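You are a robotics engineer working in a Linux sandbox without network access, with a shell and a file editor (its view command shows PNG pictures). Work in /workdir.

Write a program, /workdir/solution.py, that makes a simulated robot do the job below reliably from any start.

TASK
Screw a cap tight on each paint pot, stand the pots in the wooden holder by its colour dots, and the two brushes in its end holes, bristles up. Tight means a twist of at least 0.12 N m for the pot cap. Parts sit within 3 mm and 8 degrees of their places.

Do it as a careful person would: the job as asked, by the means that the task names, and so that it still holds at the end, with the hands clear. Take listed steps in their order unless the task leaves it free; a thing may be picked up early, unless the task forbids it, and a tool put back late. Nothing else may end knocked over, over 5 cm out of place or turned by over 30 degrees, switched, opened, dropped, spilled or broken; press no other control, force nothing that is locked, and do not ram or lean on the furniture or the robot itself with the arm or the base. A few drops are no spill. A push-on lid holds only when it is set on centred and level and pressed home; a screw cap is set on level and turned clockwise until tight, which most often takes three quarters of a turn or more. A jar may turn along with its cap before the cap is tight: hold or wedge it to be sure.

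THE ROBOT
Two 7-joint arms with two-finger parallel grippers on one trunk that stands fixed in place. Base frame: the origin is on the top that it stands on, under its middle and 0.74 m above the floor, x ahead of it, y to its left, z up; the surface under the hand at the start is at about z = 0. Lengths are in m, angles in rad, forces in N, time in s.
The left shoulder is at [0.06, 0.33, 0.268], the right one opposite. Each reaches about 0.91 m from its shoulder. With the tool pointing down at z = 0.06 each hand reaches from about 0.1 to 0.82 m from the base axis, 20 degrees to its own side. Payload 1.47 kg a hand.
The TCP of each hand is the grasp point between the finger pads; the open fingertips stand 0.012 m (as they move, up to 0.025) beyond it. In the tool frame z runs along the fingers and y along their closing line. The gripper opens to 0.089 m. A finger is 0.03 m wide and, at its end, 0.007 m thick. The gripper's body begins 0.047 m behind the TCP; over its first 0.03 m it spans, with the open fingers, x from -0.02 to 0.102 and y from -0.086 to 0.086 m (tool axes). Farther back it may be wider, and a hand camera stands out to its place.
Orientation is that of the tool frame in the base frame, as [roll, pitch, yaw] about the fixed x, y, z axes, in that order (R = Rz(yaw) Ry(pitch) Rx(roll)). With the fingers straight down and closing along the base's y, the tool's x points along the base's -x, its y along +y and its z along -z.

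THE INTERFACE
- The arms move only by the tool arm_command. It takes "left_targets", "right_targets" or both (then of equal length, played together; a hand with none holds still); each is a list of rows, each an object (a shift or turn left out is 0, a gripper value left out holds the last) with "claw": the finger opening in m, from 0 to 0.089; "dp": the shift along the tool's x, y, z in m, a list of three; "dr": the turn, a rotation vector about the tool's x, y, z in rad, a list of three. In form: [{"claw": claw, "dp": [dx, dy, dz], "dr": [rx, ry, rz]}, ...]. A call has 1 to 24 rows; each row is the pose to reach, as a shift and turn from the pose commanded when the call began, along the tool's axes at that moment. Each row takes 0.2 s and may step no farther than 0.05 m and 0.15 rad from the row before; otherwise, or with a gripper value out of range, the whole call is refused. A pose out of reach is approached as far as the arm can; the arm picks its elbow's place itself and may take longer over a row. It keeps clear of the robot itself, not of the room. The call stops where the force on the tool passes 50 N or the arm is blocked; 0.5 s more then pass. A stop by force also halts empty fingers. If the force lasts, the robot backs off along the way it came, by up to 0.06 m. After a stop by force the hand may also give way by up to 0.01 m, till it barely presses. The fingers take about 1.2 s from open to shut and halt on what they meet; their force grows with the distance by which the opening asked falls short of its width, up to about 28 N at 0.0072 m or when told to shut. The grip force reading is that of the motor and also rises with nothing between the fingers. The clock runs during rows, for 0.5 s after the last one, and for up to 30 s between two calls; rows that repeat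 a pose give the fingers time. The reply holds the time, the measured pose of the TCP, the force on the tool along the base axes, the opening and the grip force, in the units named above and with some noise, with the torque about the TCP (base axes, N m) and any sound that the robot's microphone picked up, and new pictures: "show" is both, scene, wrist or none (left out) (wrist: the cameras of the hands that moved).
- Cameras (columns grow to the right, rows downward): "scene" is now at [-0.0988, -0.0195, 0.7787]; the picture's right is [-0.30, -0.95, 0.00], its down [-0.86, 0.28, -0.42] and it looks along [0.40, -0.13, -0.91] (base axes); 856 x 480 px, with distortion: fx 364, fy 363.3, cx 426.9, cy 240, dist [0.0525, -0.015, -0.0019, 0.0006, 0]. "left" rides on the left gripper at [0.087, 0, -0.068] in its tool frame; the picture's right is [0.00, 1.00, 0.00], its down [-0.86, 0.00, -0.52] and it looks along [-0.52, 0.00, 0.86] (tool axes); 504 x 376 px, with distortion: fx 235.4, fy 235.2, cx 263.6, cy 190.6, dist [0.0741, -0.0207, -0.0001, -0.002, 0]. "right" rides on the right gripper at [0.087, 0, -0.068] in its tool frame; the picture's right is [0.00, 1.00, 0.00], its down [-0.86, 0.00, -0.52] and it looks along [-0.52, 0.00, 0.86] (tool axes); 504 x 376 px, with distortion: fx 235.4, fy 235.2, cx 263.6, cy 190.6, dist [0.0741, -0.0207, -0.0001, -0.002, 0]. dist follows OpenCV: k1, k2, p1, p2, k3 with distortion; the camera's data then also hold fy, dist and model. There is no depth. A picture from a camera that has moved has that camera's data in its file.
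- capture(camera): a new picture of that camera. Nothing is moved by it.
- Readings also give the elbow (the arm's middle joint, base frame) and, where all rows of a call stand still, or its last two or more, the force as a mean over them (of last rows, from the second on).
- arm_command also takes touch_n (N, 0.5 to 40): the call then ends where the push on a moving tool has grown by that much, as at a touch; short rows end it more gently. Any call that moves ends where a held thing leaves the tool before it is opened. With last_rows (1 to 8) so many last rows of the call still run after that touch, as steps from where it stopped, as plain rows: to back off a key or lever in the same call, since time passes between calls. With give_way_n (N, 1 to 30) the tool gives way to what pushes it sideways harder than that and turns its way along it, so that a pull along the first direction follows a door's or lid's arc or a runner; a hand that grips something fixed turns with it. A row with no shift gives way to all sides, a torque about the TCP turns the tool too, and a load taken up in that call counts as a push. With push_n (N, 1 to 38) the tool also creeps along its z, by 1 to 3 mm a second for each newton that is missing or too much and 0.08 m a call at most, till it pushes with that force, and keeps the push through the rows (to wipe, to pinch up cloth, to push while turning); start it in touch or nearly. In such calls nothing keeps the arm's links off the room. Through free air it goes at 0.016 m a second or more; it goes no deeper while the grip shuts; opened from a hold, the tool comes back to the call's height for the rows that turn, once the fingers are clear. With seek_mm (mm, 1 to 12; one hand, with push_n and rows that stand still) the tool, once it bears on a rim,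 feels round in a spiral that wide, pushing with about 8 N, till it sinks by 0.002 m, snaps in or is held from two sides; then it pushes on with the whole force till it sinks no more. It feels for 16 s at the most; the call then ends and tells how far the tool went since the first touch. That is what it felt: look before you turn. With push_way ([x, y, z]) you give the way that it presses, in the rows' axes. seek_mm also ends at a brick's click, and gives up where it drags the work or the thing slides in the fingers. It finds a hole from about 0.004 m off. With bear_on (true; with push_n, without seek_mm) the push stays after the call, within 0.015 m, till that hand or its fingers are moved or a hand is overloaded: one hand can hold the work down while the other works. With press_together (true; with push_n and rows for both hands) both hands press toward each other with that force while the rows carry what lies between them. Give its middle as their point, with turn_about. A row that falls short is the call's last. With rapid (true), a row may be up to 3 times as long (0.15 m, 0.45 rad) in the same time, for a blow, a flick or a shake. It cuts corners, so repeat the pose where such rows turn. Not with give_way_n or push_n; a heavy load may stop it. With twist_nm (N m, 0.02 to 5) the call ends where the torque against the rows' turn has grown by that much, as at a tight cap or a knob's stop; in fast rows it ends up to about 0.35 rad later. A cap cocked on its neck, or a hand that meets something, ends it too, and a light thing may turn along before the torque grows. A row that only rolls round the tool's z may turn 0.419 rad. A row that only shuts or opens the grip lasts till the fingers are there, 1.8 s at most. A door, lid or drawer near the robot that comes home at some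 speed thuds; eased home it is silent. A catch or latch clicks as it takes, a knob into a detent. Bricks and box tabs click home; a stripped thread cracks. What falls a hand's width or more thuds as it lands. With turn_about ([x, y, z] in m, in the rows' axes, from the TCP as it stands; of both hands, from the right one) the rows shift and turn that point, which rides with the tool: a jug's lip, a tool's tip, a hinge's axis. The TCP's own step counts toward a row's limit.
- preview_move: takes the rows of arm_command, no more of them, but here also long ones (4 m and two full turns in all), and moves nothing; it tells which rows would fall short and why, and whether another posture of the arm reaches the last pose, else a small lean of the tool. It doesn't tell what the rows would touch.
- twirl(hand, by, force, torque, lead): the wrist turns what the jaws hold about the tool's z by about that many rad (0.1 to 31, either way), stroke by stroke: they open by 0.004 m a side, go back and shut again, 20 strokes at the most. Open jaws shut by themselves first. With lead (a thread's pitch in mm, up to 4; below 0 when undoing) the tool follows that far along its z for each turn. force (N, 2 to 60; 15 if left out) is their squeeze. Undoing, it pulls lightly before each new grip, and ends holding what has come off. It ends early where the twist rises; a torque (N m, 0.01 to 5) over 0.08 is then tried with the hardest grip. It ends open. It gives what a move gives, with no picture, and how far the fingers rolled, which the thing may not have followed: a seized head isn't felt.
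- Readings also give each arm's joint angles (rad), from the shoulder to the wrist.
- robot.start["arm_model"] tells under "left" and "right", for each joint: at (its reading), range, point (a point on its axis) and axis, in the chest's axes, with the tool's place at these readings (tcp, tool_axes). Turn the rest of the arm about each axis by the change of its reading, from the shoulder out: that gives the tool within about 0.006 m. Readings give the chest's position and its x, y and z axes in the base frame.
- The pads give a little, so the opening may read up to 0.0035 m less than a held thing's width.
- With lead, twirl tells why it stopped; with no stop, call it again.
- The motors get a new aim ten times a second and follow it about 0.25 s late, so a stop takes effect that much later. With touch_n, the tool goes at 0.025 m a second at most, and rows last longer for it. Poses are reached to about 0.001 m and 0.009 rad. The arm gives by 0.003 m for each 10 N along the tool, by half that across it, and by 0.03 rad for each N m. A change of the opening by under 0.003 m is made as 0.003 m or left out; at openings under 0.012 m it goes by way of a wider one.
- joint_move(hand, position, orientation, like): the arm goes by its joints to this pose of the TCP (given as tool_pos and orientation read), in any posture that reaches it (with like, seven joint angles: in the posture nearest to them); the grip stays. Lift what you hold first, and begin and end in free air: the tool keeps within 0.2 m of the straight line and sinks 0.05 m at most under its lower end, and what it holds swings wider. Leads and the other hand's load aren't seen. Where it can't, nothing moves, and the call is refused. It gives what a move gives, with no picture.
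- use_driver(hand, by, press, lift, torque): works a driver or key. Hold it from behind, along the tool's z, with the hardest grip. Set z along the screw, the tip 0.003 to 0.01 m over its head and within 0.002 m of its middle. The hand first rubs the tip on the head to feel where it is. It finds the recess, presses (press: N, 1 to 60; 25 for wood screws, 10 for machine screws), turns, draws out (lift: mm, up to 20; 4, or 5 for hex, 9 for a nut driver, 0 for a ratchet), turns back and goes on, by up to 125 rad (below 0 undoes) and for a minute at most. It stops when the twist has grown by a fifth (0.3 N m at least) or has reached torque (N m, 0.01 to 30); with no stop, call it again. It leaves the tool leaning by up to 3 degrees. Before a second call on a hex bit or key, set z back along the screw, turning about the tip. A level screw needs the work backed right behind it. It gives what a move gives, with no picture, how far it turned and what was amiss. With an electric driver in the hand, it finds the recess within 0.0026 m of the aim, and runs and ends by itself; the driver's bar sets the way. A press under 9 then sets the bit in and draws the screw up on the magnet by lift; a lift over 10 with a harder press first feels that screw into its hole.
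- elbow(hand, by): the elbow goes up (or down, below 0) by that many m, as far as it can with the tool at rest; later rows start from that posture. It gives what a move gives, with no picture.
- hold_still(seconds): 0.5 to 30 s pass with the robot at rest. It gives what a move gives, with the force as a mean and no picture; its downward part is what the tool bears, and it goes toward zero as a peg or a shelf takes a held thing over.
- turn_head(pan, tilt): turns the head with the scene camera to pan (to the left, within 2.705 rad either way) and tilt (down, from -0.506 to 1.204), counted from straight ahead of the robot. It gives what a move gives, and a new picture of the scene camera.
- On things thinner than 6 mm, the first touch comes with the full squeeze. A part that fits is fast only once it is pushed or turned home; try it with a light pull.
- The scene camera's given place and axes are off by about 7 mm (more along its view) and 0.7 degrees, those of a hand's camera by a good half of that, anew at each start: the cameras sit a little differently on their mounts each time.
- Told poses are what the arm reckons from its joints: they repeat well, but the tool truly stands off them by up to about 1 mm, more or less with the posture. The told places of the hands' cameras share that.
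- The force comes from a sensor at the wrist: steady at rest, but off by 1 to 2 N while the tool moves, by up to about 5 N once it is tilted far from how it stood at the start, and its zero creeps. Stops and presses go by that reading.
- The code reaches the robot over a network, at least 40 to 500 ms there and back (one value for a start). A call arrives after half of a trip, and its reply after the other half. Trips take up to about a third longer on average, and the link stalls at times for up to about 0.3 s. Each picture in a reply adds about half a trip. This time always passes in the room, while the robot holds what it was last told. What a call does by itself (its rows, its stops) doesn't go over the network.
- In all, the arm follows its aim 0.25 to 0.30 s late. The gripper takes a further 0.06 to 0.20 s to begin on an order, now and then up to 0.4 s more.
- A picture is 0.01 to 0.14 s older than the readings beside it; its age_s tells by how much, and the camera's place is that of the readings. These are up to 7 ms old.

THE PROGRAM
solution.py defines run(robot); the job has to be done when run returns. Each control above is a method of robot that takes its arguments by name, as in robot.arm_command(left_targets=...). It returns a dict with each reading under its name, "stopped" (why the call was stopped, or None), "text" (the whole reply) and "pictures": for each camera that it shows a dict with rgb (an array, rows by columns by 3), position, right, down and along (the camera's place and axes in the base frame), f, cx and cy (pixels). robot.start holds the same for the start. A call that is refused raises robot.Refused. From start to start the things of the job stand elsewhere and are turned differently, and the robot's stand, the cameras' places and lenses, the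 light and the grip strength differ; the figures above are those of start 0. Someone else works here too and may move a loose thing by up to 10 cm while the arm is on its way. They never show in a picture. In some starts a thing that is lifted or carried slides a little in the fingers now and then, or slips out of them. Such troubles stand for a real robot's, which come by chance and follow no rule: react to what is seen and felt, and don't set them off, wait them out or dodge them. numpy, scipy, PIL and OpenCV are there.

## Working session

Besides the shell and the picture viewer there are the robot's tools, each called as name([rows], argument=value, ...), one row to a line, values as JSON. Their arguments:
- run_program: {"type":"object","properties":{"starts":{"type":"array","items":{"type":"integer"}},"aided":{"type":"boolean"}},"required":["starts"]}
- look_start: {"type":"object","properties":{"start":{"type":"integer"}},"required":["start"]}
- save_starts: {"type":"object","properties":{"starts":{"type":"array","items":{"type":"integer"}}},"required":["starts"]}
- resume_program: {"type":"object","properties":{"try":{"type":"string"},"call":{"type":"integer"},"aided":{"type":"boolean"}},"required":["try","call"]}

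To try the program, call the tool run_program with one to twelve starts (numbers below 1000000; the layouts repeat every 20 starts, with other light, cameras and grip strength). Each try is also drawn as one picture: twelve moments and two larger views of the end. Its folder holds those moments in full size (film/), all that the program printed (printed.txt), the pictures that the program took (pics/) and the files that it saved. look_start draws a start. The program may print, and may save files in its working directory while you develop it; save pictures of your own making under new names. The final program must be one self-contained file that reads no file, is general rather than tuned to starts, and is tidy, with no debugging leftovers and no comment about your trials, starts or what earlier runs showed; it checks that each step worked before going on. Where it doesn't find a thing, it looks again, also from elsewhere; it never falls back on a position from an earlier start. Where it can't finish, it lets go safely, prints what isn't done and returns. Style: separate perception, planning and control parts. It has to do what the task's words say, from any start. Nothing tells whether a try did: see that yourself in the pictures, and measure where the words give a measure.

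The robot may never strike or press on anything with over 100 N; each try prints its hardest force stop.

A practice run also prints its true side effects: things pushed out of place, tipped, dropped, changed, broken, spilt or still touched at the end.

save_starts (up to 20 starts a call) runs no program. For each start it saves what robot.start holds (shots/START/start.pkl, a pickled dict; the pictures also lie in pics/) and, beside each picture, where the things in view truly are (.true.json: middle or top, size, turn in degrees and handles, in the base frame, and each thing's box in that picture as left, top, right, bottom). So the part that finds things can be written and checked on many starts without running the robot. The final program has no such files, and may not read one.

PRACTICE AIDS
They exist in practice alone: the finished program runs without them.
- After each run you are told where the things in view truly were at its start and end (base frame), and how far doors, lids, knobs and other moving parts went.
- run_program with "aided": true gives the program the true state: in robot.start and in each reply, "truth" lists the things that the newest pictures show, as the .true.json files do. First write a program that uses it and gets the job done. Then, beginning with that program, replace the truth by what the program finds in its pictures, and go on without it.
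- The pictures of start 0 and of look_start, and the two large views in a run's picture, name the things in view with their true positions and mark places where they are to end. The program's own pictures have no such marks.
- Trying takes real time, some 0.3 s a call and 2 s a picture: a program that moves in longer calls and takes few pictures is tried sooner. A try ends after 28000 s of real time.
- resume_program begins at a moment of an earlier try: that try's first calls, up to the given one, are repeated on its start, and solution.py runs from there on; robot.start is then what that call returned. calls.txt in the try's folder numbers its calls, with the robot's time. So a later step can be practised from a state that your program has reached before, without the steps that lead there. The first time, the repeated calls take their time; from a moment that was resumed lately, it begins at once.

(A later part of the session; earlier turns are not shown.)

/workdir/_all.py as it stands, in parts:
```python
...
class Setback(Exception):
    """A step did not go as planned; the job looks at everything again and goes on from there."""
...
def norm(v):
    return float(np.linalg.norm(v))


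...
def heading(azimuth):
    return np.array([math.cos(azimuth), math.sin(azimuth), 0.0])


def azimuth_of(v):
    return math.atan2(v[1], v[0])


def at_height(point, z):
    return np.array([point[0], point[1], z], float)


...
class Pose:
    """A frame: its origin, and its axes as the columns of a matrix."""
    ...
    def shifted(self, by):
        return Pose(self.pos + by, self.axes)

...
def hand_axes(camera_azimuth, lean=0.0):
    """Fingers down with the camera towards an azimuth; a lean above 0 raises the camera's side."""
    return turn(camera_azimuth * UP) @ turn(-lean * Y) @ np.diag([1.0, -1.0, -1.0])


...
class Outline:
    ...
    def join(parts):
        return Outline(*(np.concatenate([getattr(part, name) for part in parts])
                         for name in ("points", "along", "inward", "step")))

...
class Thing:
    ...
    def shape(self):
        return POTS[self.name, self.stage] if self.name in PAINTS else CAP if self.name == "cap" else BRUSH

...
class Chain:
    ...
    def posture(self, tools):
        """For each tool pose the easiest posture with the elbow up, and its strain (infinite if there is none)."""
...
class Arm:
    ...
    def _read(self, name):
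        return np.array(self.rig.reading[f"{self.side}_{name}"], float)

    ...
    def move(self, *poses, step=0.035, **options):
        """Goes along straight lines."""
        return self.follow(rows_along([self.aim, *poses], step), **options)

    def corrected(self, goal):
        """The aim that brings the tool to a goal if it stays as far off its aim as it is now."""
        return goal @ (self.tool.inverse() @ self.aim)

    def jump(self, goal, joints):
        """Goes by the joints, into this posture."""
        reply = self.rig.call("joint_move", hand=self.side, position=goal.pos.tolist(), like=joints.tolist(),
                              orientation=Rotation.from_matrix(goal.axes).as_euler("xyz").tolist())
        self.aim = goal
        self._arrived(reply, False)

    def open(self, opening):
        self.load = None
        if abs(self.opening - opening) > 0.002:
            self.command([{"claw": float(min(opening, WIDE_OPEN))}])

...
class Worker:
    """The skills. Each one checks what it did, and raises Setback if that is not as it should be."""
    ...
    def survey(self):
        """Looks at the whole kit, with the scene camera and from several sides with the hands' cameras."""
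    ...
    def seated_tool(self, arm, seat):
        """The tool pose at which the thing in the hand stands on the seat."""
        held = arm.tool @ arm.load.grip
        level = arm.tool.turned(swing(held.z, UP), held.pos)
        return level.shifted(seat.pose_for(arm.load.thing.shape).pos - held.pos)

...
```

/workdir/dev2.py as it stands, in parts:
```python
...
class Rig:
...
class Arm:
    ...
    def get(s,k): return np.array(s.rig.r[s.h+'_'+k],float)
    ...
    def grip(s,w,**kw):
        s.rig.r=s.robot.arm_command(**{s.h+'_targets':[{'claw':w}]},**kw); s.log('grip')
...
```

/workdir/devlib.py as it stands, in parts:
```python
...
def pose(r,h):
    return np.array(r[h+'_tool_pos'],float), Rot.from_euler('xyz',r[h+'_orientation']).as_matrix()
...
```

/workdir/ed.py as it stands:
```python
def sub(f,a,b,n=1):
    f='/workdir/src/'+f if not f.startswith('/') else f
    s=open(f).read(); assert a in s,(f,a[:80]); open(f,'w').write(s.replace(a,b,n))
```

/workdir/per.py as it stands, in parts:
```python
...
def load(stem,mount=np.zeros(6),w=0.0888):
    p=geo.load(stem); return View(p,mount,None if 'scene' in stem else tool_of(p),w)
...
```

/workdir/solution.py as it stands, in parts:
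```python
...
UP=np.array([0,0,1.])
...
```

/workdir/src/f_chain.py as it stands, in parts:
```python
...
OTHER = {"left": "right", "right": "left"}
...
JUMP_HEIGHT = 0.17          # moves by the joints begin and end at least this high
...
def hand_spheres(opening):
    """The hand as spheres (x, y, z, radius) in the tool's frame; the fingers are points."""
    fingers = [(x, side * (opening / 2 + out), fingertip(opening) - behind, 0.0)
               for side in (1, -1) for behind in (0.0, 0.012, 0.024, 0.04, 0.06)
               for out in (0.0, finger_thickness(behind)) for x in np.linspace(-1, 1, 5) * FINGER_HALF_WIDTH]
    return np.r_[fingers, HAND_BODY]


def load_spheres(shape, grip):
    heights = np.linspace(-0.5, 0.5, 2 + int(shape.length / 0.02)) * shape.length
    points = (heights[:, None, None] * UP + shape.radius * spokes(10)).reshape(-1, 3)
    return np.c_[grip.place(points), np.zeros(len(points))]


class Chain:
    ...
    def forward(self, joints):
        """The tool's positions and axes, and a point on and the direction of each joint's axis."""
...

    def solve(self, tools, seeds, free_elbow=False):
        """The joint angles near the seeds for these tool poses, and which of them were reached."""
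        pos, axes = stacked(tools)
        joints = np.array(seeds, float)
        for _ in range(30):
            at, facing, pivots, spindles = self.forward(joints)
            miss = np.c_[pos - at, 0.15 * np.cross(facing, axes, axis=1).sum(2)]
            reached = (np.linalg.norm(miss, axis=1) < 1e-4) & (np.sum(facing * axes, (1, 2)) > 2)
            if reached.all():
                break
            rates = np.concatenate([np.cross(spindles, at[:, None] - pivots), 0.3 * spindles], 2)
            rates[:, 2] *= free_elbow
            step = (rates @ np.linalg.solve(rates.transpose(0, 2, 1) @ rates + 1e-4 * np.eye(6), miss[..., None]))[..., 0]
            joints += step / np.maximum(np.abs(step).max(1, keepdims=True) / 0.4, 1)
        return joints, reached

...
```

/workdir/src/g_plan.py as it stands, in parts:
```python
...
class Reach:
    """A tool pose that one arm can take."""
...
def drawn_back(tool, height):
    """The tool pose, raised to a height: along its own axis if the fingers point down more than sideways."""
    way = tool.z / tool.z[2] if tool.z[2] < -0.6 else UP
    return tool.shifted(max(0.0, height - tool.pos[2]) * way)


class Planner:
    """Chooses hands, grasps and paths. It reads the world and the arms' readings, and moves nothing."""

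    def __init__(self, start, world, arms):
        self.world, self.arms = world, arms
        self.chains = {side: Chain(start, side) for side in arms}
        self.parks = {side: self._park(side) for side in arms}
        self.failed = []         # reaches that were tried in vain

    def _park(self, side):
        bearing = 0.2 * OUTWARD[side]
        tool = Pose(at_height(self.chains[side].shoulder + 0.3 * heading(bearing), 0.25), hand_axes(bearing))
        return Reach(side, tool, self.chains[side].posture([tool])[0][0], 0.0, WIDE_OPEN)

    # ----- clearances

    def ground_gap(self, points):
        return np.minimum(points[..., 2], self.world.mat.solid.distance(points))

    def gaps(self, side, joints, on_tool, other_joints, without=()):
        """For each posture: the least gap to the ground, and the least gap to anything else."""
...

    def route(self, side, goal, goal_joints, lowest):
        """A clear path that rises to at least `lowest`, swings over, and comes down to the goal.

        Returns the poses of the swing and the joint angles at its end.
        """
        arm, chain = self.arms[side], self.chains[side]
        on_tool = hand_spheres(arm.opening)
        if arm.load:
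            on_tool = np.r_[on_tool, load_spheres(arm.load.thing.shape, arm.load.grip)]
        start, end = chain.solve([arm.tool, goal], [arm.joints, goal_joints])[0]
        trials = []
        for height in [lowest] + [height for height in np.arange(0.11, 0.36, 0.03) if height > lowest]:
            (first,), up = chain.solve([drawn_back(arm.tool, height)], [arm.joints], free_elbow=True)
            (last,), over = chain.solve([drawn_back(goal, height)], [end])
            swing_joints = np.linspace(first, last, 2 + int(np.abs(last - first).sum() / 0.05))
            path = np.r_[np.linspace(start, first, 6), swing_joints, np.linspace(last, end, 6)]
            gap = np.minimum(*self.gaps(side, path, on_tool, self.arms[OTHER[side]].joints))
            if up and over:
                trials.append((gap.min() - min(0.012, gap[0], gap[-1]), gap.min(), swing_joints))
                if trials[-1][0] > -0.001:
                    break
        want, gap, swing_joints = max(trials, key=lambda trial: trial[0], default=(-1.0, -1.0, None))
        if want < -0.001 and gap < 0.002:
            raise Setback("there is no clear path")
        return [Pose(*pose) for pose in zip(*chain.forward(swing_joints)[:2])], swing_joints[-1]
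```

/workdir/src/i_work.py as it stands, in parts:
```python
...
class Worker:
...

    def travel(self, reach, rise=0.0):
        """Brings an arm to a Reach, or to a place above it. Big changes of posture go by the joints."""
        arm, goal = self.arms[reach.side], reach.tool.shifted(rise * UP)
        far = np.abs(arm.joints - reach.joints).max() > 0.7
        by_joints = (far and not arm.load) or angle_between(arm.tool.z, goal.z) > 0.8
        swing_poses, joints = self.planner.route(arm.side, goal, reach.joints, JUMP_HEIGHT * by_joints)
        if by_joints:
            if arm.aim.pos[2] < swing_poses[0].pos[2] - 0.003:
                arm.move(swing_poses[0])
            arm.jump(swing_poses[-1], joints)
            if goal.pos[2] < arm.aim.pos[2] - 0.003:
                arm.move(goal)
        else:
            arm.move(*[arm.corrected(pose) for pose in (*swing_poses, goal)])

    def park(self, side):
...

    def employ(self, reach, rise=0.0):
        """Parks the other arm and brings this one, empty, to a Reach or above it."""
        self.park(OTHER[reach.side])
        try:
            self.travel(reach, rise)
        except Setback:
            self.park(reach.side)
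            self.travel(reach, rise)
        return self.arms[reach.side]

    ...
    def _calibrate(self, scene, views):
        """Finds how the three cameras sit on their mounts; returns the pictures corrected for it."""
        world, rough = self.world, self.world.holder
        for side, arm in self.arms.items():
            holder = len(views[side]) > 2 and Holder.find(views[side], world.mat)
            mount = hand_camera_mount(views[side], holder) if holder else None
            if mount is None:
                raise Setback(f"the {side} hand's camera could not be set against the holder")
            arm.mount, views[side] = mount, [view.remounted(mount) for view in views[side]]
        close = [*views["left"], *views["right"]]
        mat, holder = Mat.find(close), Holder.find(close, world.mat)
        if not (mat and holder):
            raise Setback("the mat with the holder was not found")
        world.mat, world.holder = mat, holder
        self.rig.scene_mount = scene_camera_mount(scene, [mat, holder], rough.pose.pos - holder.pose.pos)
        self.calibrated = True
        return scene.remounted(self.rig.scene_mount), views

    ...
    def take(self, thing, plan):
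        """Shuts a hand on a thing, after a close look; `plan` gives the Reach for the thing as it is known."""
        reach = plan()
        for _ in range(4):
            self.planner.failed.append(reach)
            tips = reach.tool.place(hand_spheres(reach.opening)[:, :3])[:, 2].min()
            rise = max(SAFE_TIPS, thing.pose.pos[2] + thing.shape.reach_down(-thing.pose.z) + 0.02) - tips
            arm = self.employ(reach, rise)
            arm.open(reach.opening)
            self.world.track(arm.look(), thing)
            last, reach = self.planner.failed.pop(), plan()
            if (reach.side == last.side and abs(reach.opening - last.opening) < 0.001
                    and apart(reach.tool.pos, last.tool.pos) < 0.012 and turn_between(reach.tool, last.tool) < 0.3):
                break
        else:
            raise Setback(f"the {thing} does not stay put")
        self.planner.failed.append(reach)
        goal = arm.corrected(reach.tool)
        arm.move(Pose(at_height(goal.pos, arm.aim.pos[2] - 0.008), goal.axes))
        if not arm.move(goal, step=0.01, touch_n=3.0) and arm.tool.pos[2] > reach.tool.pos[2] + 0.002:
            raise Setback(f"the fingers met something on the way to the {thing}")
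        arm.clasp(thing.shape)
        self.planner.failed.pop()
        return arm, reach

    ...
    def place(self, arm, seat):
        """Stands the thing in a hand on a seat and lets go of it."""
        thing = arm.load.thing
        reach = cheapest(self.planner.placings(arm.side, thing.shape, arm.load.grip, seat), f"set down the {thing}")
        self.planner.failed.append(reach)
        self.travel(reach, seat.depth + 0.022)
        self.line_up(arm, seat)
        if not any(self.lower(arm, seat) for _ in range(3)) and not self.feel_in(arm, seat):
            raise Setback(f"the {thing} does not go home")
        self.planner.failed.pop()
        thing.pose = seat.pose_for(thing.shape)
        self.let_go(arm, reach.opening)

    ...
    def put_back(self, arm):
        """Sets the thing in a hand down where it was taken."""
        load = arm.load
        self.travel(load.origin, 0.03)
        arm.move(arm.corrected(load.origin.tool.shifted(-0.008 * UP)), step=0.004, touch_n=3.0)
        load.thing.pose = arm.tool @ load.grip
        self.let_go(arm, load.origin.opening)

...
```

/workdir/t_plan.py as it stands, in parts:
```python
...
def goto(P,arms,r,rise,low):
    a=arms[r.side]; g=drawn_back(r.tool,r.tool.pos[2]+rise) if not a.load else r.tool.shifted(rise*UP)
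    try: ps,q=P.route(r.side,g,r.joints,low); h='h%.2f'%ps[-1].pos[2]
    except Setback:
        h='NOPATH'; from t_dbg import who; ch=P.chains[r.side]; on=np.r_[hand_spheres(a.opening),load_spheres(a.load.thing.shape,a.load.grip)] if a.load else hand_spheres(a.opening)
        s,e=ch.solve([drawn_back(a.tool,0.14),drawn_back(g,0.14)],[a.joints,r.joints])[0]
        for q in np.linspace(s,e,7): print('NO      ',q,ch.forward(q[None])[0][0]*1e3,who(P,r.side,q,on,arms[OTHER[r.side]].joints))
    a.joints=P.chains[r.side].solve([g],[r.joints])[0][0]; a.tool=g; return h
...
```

```bash
cd /workdir && python3 - <<'E'
from ed import sub
sub('g_plan.py','''        self.parks = {side: self._park(side) for side in arms}
        self.failed = []         # reaches that were tried in vain

    def _park(self, side):
        bearing = 0.2 * OUTWARD[side]
        tool = Pose(at_height(self.chains[side].shoulder + 0.3 * heading(bearing), 0.25), hand_axes(bearing))
        return Reach(side, tool, self.chains[side].posture([tool])[0][0], 0.0, WIDE_OPEN)
''','''        self.failed = []         # reaches that were tried in vain
        self.parks = {}
        self.choose_parks()

    def choose_parks(self):
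        """Where each hand waits: ahead of its shoulder and, once the mat is known, well beside that."""
        for side, chain in self.chains.items():
            beside = OUTWARD[side] * (self.world.mat.pose.pos[1] - chain.shoulder[1]) + 0.46 if self.world.mat else 0.0
            place = chain.shoulder + 0.28 * X + OUTWARD[side] * np.clip(beside, 0.06, 0.24) * Y
            tool = Pose(at_height(place, 0.25), hand_axes(0.0))
            self.parks[side] = Reach(side, tool, chain.posture([tool])[0][0], 0.0, WIDE_OPEN)
''')
sub('i_work.py','''        self.calibrated = True
''','''        self.planner.choose_parks()
        self.calibrated = True
''')
E
(timeout 550 python3 t_plan.py 0 1 2 3 4 5 6 7 8 9 > /tmp/p1.txt 2>&1 &) ; timeout 550 python3 t_plan.py 10 11 12 13 14 15 16 17 18 19 > /tmp/p2.txt 2>&1; sleep 15;  cat /tmp/p1.txt /tmp/p2.txt | grep -E "layout|NO|Error|Setback|cap.* c[2-9]\." | cut -c1-200 | head -70; grep -h "screw" /tmp/p[12].txt | awk '{print $2,$8,$11,$16,$17}' | sort | uniq -c
```

```text
layout 0
  cap [100.  38.] t0 l az0 tilt30 c2.54 o52 h0.17 g [ 8.   0.  22.9] -> l az45 tilt30 c0.60 o46 h0.11  0.7s
  cap [ 179. -282.] t0 l az45 tilt15 c2.11 o52 h0.17 g [ 8.   0.  21.4] -> l az75 tilt15 c0.51 o46 h0.10  0.8s
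layout 1
NO       [-0.6 -0.4  0.   2.4  0.   1.2 -0.6] [ 340.1 -535.   250. ] post/11:155 post/9:234 post/9:246
NO       [-0.4 -0.2  0.   2.2  0.1  1.2 -0.4] [ 429.3 -469.   257.4] post/11:166 leaflet/-5:219 post/9:227
NO       [-0.1 -0.   0.   2.   0.1  1.3 -0.2] [ 501.1 -370.9  253.7] leaflet/-5:101 post/11:172 brush/-56:213
NO       [0.1 0.2 0.  1.8 0.2 1.3 0.1] [ 542.7 -246.2  239.3] leaflet/-5:10 post/9:169 brush/-106:211
NO       [0.3 0.4 0.  1.6 0.2 1.4 0.3] [ 543.5 -105.6  214.7] leaflet/-5:-12 post/11:164 blue pot/-106:193
NO       [0.6 0.6 0.  1.4 0.3 1.5 0.5] [497.4  35.6 181.1] leaflet/-5:3 yellow pot/-111:138 orange pot/-106:139
NO       [0.8 0.8 0.  1.2 0.3 1.5 0.8] [404.6 160.  140. ] leaflet/-5:61 brush/-57:82 rest/-107:88
  brush [358. 160.] t90 r az0 tilt25 c2.37 o30 NOPATH g [ 6.5  0.  14.9] -> r az-45 tilt65 c1.44 o24 h0.23 [ 1.3  0.8  0.   1.6 -0.9  1.6  2.5] 1.3s
layout 2
layout 3
NO       [-0.5 -0.5  0.   2.5 -0.   1.2 -0.5] [ 340.1 -485.   250. ] post/11:147 brush/9:226 post/9:230
NO       [-0.3 -0.3  0.   2.2  0.1  1.3 -0.3] [ 424.2 -416.1  264.1] post/11:160 leaflet/-5:194 post/9:224
NO       [-0.  -0.1  0.   2.   0.1  1.3 -0. ] [ 490.5 -315.3  264.4] leaflet/-5:83 post/11:168 post/9:222
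NO       [0.2 0.1 0.  1.8 0.2 1.3 0.2] [ 525.1 -188.2  251.1] leaflet/-5:6 post/10:168 post/9:223
NO       [0.5 0.4 0.  1.6 0.2 1.4 0.4] [516.7 -46.7 224.9] leaflet/-5:-27 post/11:160 blue pot/-106:217
NO       [0.7 0.6 0.  1.3 0.3 1.4 0.6] [459.4  92.3 187.1] leaflet/-5:-4 post/11:146 yellow pot/-106:150
NO       [0.9 0.8 0.  1.1 0.3 1.5 0.9] [354.6 210.  140. ] leaflet/-5:61 brush/-57:82 rest/-107:88
  brush [308. 210.] t90 r az0 tilt25 c2.56 o30 NOPATH g [ 6.5  0.  14.9] -> r az120 tilt65 c1.63 o24 h0.17 [ 0.7  0.4  0.   2.2  1.5  1.1 -2.6] 1.2s
layout 4
layout 5
layout 6
layout 7
  cap [ 137.1 -211. ] t21 l az26 tilt15 c2.17 o52 h0.17 g [ 0.   0.  22.9] -> l az90 tilt30 c0.62 o46 h0.10  1.1s
  cap [ 137.1 -270. ] t21 l az23 tilt28 c3.44 o52 h0.17 g [ 8.   0.  22.9] -> l az150 tilt45 c1.39 o46 h0.11  0.5s
layout 8
NO       [-0.5 -0.5  0.   2.5 -0.   1.2 -0.5] [339.9 485.  250. ] post/8:169 rest/5:247 brush/5:247
NO       [-0.3 -0.3  0.   2.2  0.1  1.3 -0.3] [424.  416.2 264.2] leaflet/-5:194 post/8:209 brush/-106:247
NO       [-0.  -0.1  0.   2.   0.1  1.3 -0. ] [490.4 315.4 264.6] leaflet/-5:83 brush/-106:211 post/5:223
NO       [0.2 0.1 0.  1.8 0.2 1.4 0.2] [525.  188.2 251.3] leaflet/-5:6 brush/-61:201 post/5:223
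NO       [0.5 0.4 0.  1.6 0.2 1.4 0.4] [516.7  46.7 225. ] leaflet/-5:-27 brush/-56:209 orange pot/-56:217
NO       [0.7 0.6 0.  1.3 0.3 1.4 0.6] [459.4 -92.3 187.2] leaflet/-5:-4 brown pot/-56:150 blue pot/-56:153
NO       [0.9 0.8 0.  1.1 0.3 1.5 0.9] [ 354.6 -210.   140. ] leaflet/-5:61 brush/-107:82 rest/-57:88
  brush [ 308. -210.] t90 l az0 tilt25 c2.55 o30 NOPATH g [ 6.5  0.  14.9] -> l az-120 tilt65 c1.63 o24 h0.17 [ 0.7  0.4  0.   2.2  1.5  1.1 -2.6] 1.1s
layout 9
NO       [-0.6 -0.4  0.   2.4 -0.   1.2 -0.6] [ 340.2 -535.   250. ] post/11:155 post/9:234 post/9:246
NO       [-0.4 -0.2  0.   2.2  0.1  1.2 -0.4] [ 429.4 -469.   257.3] post/11:166 leaflet/-5:219 post/9:226
NO       [-0.1 -0.   0.   2.   0.1  1.3 -0.2] [ 501.2 -370.9  253.6] leaflet/-5:101 post/11:172 brush/-56:213
NO       [0.1 0.2 0.  1.8 0.2 1.3 0.1] [ 542.8 -246.1  239.2] leaflet/-5:10 post/9:169 brush/-106:211
NO       [0.3 0.4 0.  1.6 0.2 1.4 0.3] [ 543.5 -105.5  214.6] leaflet/-5:-12 post/11:164 blue pot/-106:193
NO       [0.6 0.6 0.  1.4 0.3 1.5 0.5] [497.3  35.6 181. ] leaflet/-5:3 yellow pot/-111:138 orange pot/-106:139
NO       [0.8 0.8 0.  1.2 0.3 1.5 0.8] [404.6 160.  140. ] leaflet/-5:61 brush/-57:82 rest/-107:88
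  brush [358. 160.] t90 r az0 tilt25 c2.37 o30 NOPATH g [ 6.5  0.  14.9] -> r az-45 tilt65 c1.44 o24 h0.23 [ 1.3  0.8  0.   1.6 -0.9  1.6  2.5] 1.4s
layout 10
layout 11
NO       [-0.6 -0.4  0.   2.4 -0.   1.2 -0.6] [ 340. -535.  250.] post/11:155 post/9:234 post/9:246
NO       [-0.4 -0.2  0.   2.2  0.1  1.2 -0.4] [ 429.2 -469.   257.4] post/11:166 leaflet/-5:219 post/9:226
NO       [-0.1 -0.   0.   2.   0.1  1.3 -0.2] [ 501.  -371.   253.7] leaflet/-5:101 post/11:172 brush/-56:213
NO       [0.1 0.2 0.  1.8 0.2 1.3 0.1] [ 542.7 -246.2  239.3] leaflet/-5:10 post/9:169 brush/-106:211
NO       [0.3 0.4 0.  1.6 0.2 1.4 0.3] [ 543.4 -105.6  214.7] leaflet/-5:-12 post/11:164 blue pot/-106:193
NO       [0.6 0.6 0.  1.4 0.3 1.5 0.5] [497.3  35.6 181.1] leaflet/-5:3 yellow pot/-111:138 orange pot/-106:139
NO       [0.8 0.8 0.  1.2 0.3 1.5 0.8] [404.6 160.  140. ] leaflet/-5:61 brush/-57:82 rest/-107:88
  brush [358. 160.] t90 r az0 tilt25 c2.37 o30 NOPATH g [ 6.5  0.  14.9] -> r az-45 tilt65 c1.44 o24 h0.23 [ 1.3  0.8  0.   1.6 -0.9  1.6  2.5] 1.4s
layout 12
  cap [ 254. -343.] t0 r az0 tilt15 c2.26 o52 h0.17 g [ 8.   0.  21.4] -> r az0 tilt15 c0.30 o46 h0.10  1.4s
layout 13
layout 14
layout 15
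layout 16
NO       [-0.5 -0.5  0.   2.5  0.   1.2 -0.5] [ 340.2 -485.   250. ] post/11:147 brush/9:226 post/9:230
NO       [-0.3 -0.3  0.   2.2  0.1  1.3 -0.3] [ 424.3 -416.1  264. ] post/11:160 leaflet/-5:194 post/9:224
NO       [-0.  -0.1  0.   2.   0.1  1.3 -0. ] [ 490.5 -315.3  264.4] leaflet/-5:82 post/11:168 post/9:222
NO       [0.2 0.1 0.  1.8 0.2 1.3 0.2] [ 525.1 -188.1  251. ] leaflet/-5:6 post/10:168 post/9:223
NO       [0.5 0.4 0.  1.6 0.2 1.4 0.4] [516.7 -46.7 224.8] leaflet/-5:-27 post/11:160 blue pot/-106:217
NO       [0.7 0.6 0.  1.3 0.3 1.4 0.6] [459.4  92.3 187.1] leaflet/-5:-4 post/11:146 yellow pot/-106:150
NO       [0.9 0.8 0.  1.1 0.3 1.5 0.9] [354.6 210.  140. ] leaflet/-5:61 brush/-57:82 rest/-107:88
  brush [308. 210.] t90 r az0 tilt25 c2.55 o30 NOPATH g [ 6.5  0.  14.9] -> r az120 tilt65 c1.63 o24 h0.17 [ 0.7  0.4  0.   2.2  1.5  1.1 -2.6] 1.1s
      5 l 2.4 l 1.6 h0.22
      3 l 2.6 l 1.6 h0.22
      3 l 2.8 l 1.6 h0.22
      2 l 3.0 l 1.6 h0.22
     39 l 3.1 l 1.6 h0.22
      1 r 1.9 r 1.6 h0.22
      1 r 2.1 r 1.6 h0.22
      1 r 2.3 r 1.6 h0.22
      1 r 2.4 r 1.6 h0.22
      4 r 2.6 r 1.6 h0.22
      2 r 2.8 r 1.6 h0.22
     58 r 3.1 r 1.6 h0.22
```

```bash
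cd /workdir && python3 - <<'E'
from ed import sub
s=open('src/g_plan.py').read(); i=s.index("    def route(self")
s=s[:i]+'''    def route(self, side, goal, goal_joints, lowest):
        """A clear path that rises to at least `lowest`, swings over, and comes down to the goal.

        Returns the postures of the swing, between which the joints turn evenly.
        """
        arm, chain = self.arms[side], self.chains[side]
        on_tool = hand_spheres(arm.opening)
        if arm.load:
            on_tool = np.r_[on_tool, load_spheres(arm.load.thing.shape, arm.load.grip)]
        start, end = chain.solve([arm.tool, goal], [arm.joints, goal_joints])[0]
        heights = [lowest] + [height for height in np.arange(0.11, 0.33, 0.035) if height > lowest]
        trials = []
        for detour, height in itertools.product((None, 0 * X, -0.05 * X, 0.05 * X), heights):
            ends = [drawn_back(arm.tool, height), drawn_back(goal, height)]
            (first,), up = chain.solve(ends[:1], [arm.joints], free_elbow=True)
            (last,), over = chain.solve(ends[1:], [end])
            stops, across = [first, last], True
            if detour is not None:
                middle = Pose((ends[0].pos + ends[1].pos) / 2 + detour, chain.poses([(first + last) / 2])[0].axes)
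                (via,), across = chain.solve([middle], [(first + last) / 2])
                stops.insert(1, via)
            if up and over and across:
                gap = np.minimum(*self.gaps(side, filled_in([start, *stops, end]), on_tool, self.arms[OTHER[side]].joints))
                if gap.min() > min(0.012, gap[0], gap[-1]) - 0.001:
                    return stops
                trials.append((gap.min(), stops))
        gap, stops = max(trials, key=lambda trial: trial[0], default=(0.0, None))
        if gap < 0.002:
            raise Setback("there is no clear path")
        return stops
'''
open('src/g_plan.py','w').write(s)
sub('g_plan.py','''class Planner:''','''def filled_in(postures):
    """Close-set postures along a path on which the joints turn evenly from one posture to the next."""
    return np.concatenate([np.linspace(a, b, 2 + int(np.abs(b - a).sum() / 0.06)) for a, b in zip(postures, postures[1:])])


class Planner:''')
sub('f_chain.py','''    def solve(self''','''    def poses(self, joints):
        return [Pose(*pose) for pose in zip(*self.forward(np.array(joints))[:2])]

    def solve(self''')
sub('i_work.py','''    def travel(self, reach, rise=0.0):
        """Brings an arm to a Reach, or to a place above it. Big changes of posture go by the joints."""
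        arm, goal = self.arms[reach.side], reach.tool.shifted(rise * UP)
''','''    def travel(self, reach, goal=None):
        """Brings an arm to a Reach, or to a goal near it. Big changes of posture go by the joints."""
        arm, chain, goal = self.arms[reach.side], self.planner.chains[reach.side], goal or reach.tool
''')
sub('i_work.py','''        swing_poses, joints = self.planner.route(arm.side, goal, reach.joints, JUMP_HEIGHT * by_joints)
        if by_joints:
            if arm.aim.pos[2] < swing_poses[0].pos[2] - 0.003:
                arm.move(swing_poses[0])
            arm.jump(swing_poses[-1], joints)
            if goal.pos[2] < arm.aim.pos[2] - 0.003:
                arm.move(goal)
        else:
            arm.move(*[arm.corrected(pose) for pose in (*swing_poses, goal)])
''','''        stops = self.planner.route(arm.side, goal, reach.joints, JUMP_HEIGHT * by_joints)
        if not by_joints:
            arm.move(*[arm.corrected(pose) for pose in (*chain.poses(filled_in(stops)), goal)])
            return
        poses = chain.poses(stops)
        if arm.aim.pos[2] < poses[0].pos[2] - 0.003:
            arm.move(poses[0])
        for pose, joints in zip(poses[1:], stops[1:]):
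            arm.jump(pose, joints)
        if goal.pos[2] < arm.aim.pos[2] - 0.003:
            arm.move(goal)
''')
sub('i_work.py','''    def employ(self, reach, rise=0.0):
        """Parks the other arm and brings this one, empty, to a Reach or above it."""''','''    def employ(self, reach, goal=None):
        """Parks the other arm and brings this one, empty, to a Reach or to a goal near it."""''')
sub('i_work.py',"self.travel(reach, rise)","self.travel(reach, goal)",2)
sub('i_work.py',"arm = self.employ(reach, rise)","arm = self.employ(reach, drawn_back(reach.tool, reach.tool.pos[2] + rise))")
sub('i_work.py',"arm.move(Pose(at_height(goal.pos, arm.aim.pos[2] - 0.008), goal.axes))","arm.move(drawn_back(goal, arm.aim.pos[2] - 0.008))")
sub('i_work.py',"self.travel(reach, seat.depth + 0.022)","self.travel(reach, reach.tool.shifted((seat.depth + 0.022) * UP))")
sub('i_work.py',"self.travel(load.origin, 0.03)","self.travel(load.origin, load.origin.tool.shifted(0.03 * UP))")
sub('/workdir/t_plan.py',"try: ps,q=P.route(r.side,g,r.joints,low); h='h%.2f'%ps[-1].pos[2]","try: q=P.route(r.side,g,r.joints,low); h='h%.2f'%P.chains[r.side].poses(q)[-1].pos[2]+'V'*(len(q)-2)")
E
(timeout 550 python3 t_plan.py 0 1 2 3 4 5 6 7 8 9 > /tmp/p1.txt 2>&1 &) ; timeout 550 python3 t_plan.py 10 11 12 13 14 15 16 17 18 19 > /tmp/p2.txt 2>&1; sleep 15;  cat /tmp/p1.txt /tmp/p2.txt | grep -E "NO|Error|Setback|V|h0.[23][5-9]|h0.3" | cut -c1-200 | head -40
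```

```text
  brush [308. 110.] t90 r az0 tilt15 c2.53 o30 h0.25 g [ 7.   0.  14.1] -> r az-60 tilt75 c1.83 o24 h0.17 [ 1.4  0.9  0.   1.5 -0.7  1.9  2.7] 0.7s
  brush [358. 160.] t90 r az0 tilt25 c2.37 o30 h0.17V g [ 6.5  0.  14.9] -> r az-45 tilt65 c1.44 o24 h0.21 [ 1.3  0.8  0.   1.6 -0.9  1.6  2.5] 1.0s
  brush [308. 210.] t90 r az0 tilt25 c2.56 o30 h0.17V g [ 6.5  0.  14.9] -> r az120 tilt65 c1.63 o24 h0.17 [ 0.7  0.4  0.   2.2  1.5  1.1 -2.6] 0.8s
  brush [308. 110.] t90 r az0 tilt15 c2.53 o30 h0.25 g [ 7.   0.  14.1] -> r az-60 tilt75 c1.83 o24 h0.17 [ 1.4  0.9  0.   1.5 -0.7  1.9  2.7] 0.7s
     screw l az-20 tilt0 c1.35 o42 sweep 3.0 h0.17V vise l az30 tilt0 c1.13 o42 1.6 h0.22 r az-90 tilt80 c2.37 o60 [ 0.2 -0.4  0.   3.   1.6  1.3  0.5] h0.19
  brush [ 308. -210.] t90 l az0 tilt25 c2.55 o30 h0.17V g [ 6.5  0.  14.9] -> l az-120 tilt65 c1.63 o24 h0.17 [ 0.7  0.4  0.   2.2  1.5  1.1 -2.6] 0.8s
  brush [358. 160.] t90 r az0 tilt25 c2.37 o30 h0.17V g [ 6.5  0.  14.9] -> r az-45 tilt65 c1.44 o24 h0.21 [ 1.3  0.8  0.   1.6 -0.9  1.6  2.5] 1.0s
  brush [358. 160.] t90 r az0 tilt25 c2.37 o30 h0.17V g [ 6.5  0.  14.9] -> r az-45 tilt65 c1.44 o24 h0.21 [ 1.3  0.8  0.   1.6 -0.9  1.6  2.5] 1.0s
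  brush [358. 110.] t90 r az0 tilt25 c2.44 o30 h0.25 g [ 6.5  0.  14.9] -> r az-45 tilt65 c1.53 o24 h0.17 [ 1.3  0.6  0.   1.8 -0.9  1.5  2.6] 0.9s
  brush [308. 210.] t90 r az0 tilt25 c2.55 o30 h0.17V g [ 6.5  0.  14.9] -> r az120 tilt65 c1.63 o24 h0.17 [ 0.7  0.4  0.   2.2  1.5  1.1 -2.6] 0.8s
  brush [308. 210.] t90 r az0 tilt25 c2.55 o30 h0.17V g [ 6.5  0.  14.9] -> r az120 tilt65 c1.63 o24 h0.17 [ 0.7  0.4  0.   2.2  1.5  1.1 -2.6] 0.8s
  brush [308. 160.] t90 r az0 tilt25 c2.46 o30 h0.17V g [ 6.5  0.  14.9] -> r az-60 tilt65 c1.52 o24 h0.25 [ 1.4  0.9  0.   1.3 -0.7  1.8  2.6] 1.0s
  brush [308. 160.] t90 r az0 tilt25 c2.46 o30 h0.17V g [ 6.5  0.  14.9] -> r az-60 tilt65 c1.52 o24 h0.25 [ 1.4  0.9  0.   1.3 -0.7  1.8  2.6] 0.9s
```

```bash
cd /workdir && cat > build.py <<'E'
"""python3 build.py [patch files...]: concatenates src (and dev patches) into solution.py"""
import glob,sys
s=''.join(open(f).read() for f in sorted(glob.glob('/workdir/src/[a-z]_*.py')))
for p in sys.argv[1:]: s+='\n\n'+open(p).read()
compile(s,'solution.py','exec'); open('/workdir/solution.py','w').write(s); print(len(s.splitlines()),'lines')
E
cat > dbg.py <<'E'
# ---- dev patch
import time as _t, traceback as _tb
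np.set_printoptions(precision=1,suppress=True,linewidth=200)
_S={'rig':None,'truth':None,'n':0,'depth':0}
def _now(): return _S['rig'].reading['time'] if _S['rig'] else 0
def _log(*a): print('%6.1f #%d'%(_now(),_S['n']),'  '*_S['depth'],*a,flush=True)
_call=Rig.call
def _c(self,control,**k):
    _S['rig']=self; r=_call(self,control,**k); _S['n']+=1
    if r.get('truth'): _S['truth']=r['truth']
    if r.get('stopped'): _log('stop',control,r['stopped'][:70])
    return r
Rig.call=_c
def _err(th,pose=None):
    pose=pose or th.pose
    if not _S['truth']: return ''
    key={'cap':'cap','brush':'brush'}.get(th.name,'paint pot'); c=pose.pos
    if th.name in PAINTS: c=pose.pos+(0.02195-th.shape.length/2)*pose.z
    T=[x for x in _S['truth'] if key in x['name']]
    if not T: return 'no truth'
    x=min(T,key=lambda x:norm(np.array(x['centre'])-c)); return 'err %s tilt %s'%((c-np.array(x['centre']))*1e3,x.get('tilt'))
def _th(t): return '%s%s %s t%.0f %s'%(t,'' if t.stage is None else int(t.stage),t.pose.pos*1e3,np.degrees(t.pose.tilt),_err(t))
def _rd(r): return f"{r.side[0]} {r.tool.pos*1e3} az{math.degrees(azimuth_of(r.tool.axes[:,0])):.0f} tilt{180-math.degrees(r.tool.tilt):.0f} c{r.cost:.2f} o{r.opening*1e3:.0f} q{r.joints}"
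def _wrap(cls,name,before=None,after=None):
    f=getattr(cls,name)
    def g(self,*a,**k):
        if before: _log(name,before(self,*a,**k))
        _S['depth']+=bool(before)
        try: r=f(self,*a,**k)
        finally: _S['depth']-=bool(before)
        if after: _log(name+':',after(self,r,*a,**k))
        return r
    setattr(cls,name,g)
def _stock(w,r,*a): return 'holder %s %.1f %s\n'%(w.holder.pose.pos*1e3,np.degrees(azimuth_of(w.holder.pose.axes[:,0])),w.holder.paints)+'\n'.join('         '+_th(t) for t in w.things)
_wrap(World,'take_stock',None,_stock)
_wrap(World,'track',None,lambda w,r,v,it,*a:_th(it) if isinstance(it,Thing) else 'holder %s %.2f'%(it.pose.pos*1e3,np.degrees(azimuth_of(it.pose.axes[:,0]))))
_wrap(Worker,'_calibrate',None,lambda w,r,*a:'mounts %s %s %s mat %s %.3f'%(w.arms['left'].mount*1e3,w.arms['right'].mount*1e3,w.rig.scene_mount*1e3,w.world.mat.pose.pos*1e3,w.world.mat.leaflet_foot))
_wrap(Worker,'travel',lambda w,r,g=None:_rd(r))
_wrap(Worker,'check_load',None,lambda w,r,arm:'grip %s z %s %s'%(arm.load.grip.pos*1e3,np.degrees(arm.load.grip.z),_th(arm.load.thing)))
_wrap(Arm,'clasp',None,lambda a,r,s:'%s %.4f tool %s'%(a.side,a.opening,a.tool.pos*1e3))
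_wrap(Worker,'lower',None,lambda w,r,arm,seat:'%s off %s F %s'%(r,(arm.tool.pos-w.seated_tool(arm,seat).pos)*1e3,arm._read('wrist_force')))
for _n in ('survey','take','lift','place','line_up','feel_in','let_go','put_back','run_down','tighten','take_again','clear_hands'):
    _wrap(Worker,_n,lambda *a,**k:'')
_run=run
def run(robot):
    t=_t.process_time()
    try: _run(robot)
    except Exception: print(_tb.format_exc())
    _log('cpu %.1f'%(_t.process_time()-t))
E
cat > p_survey.py <<'E'
def _run(robot):
    Worker(robot).survey()
E
python3 build.py dbg.py p_survey.py
```

```text
1833 lines
```

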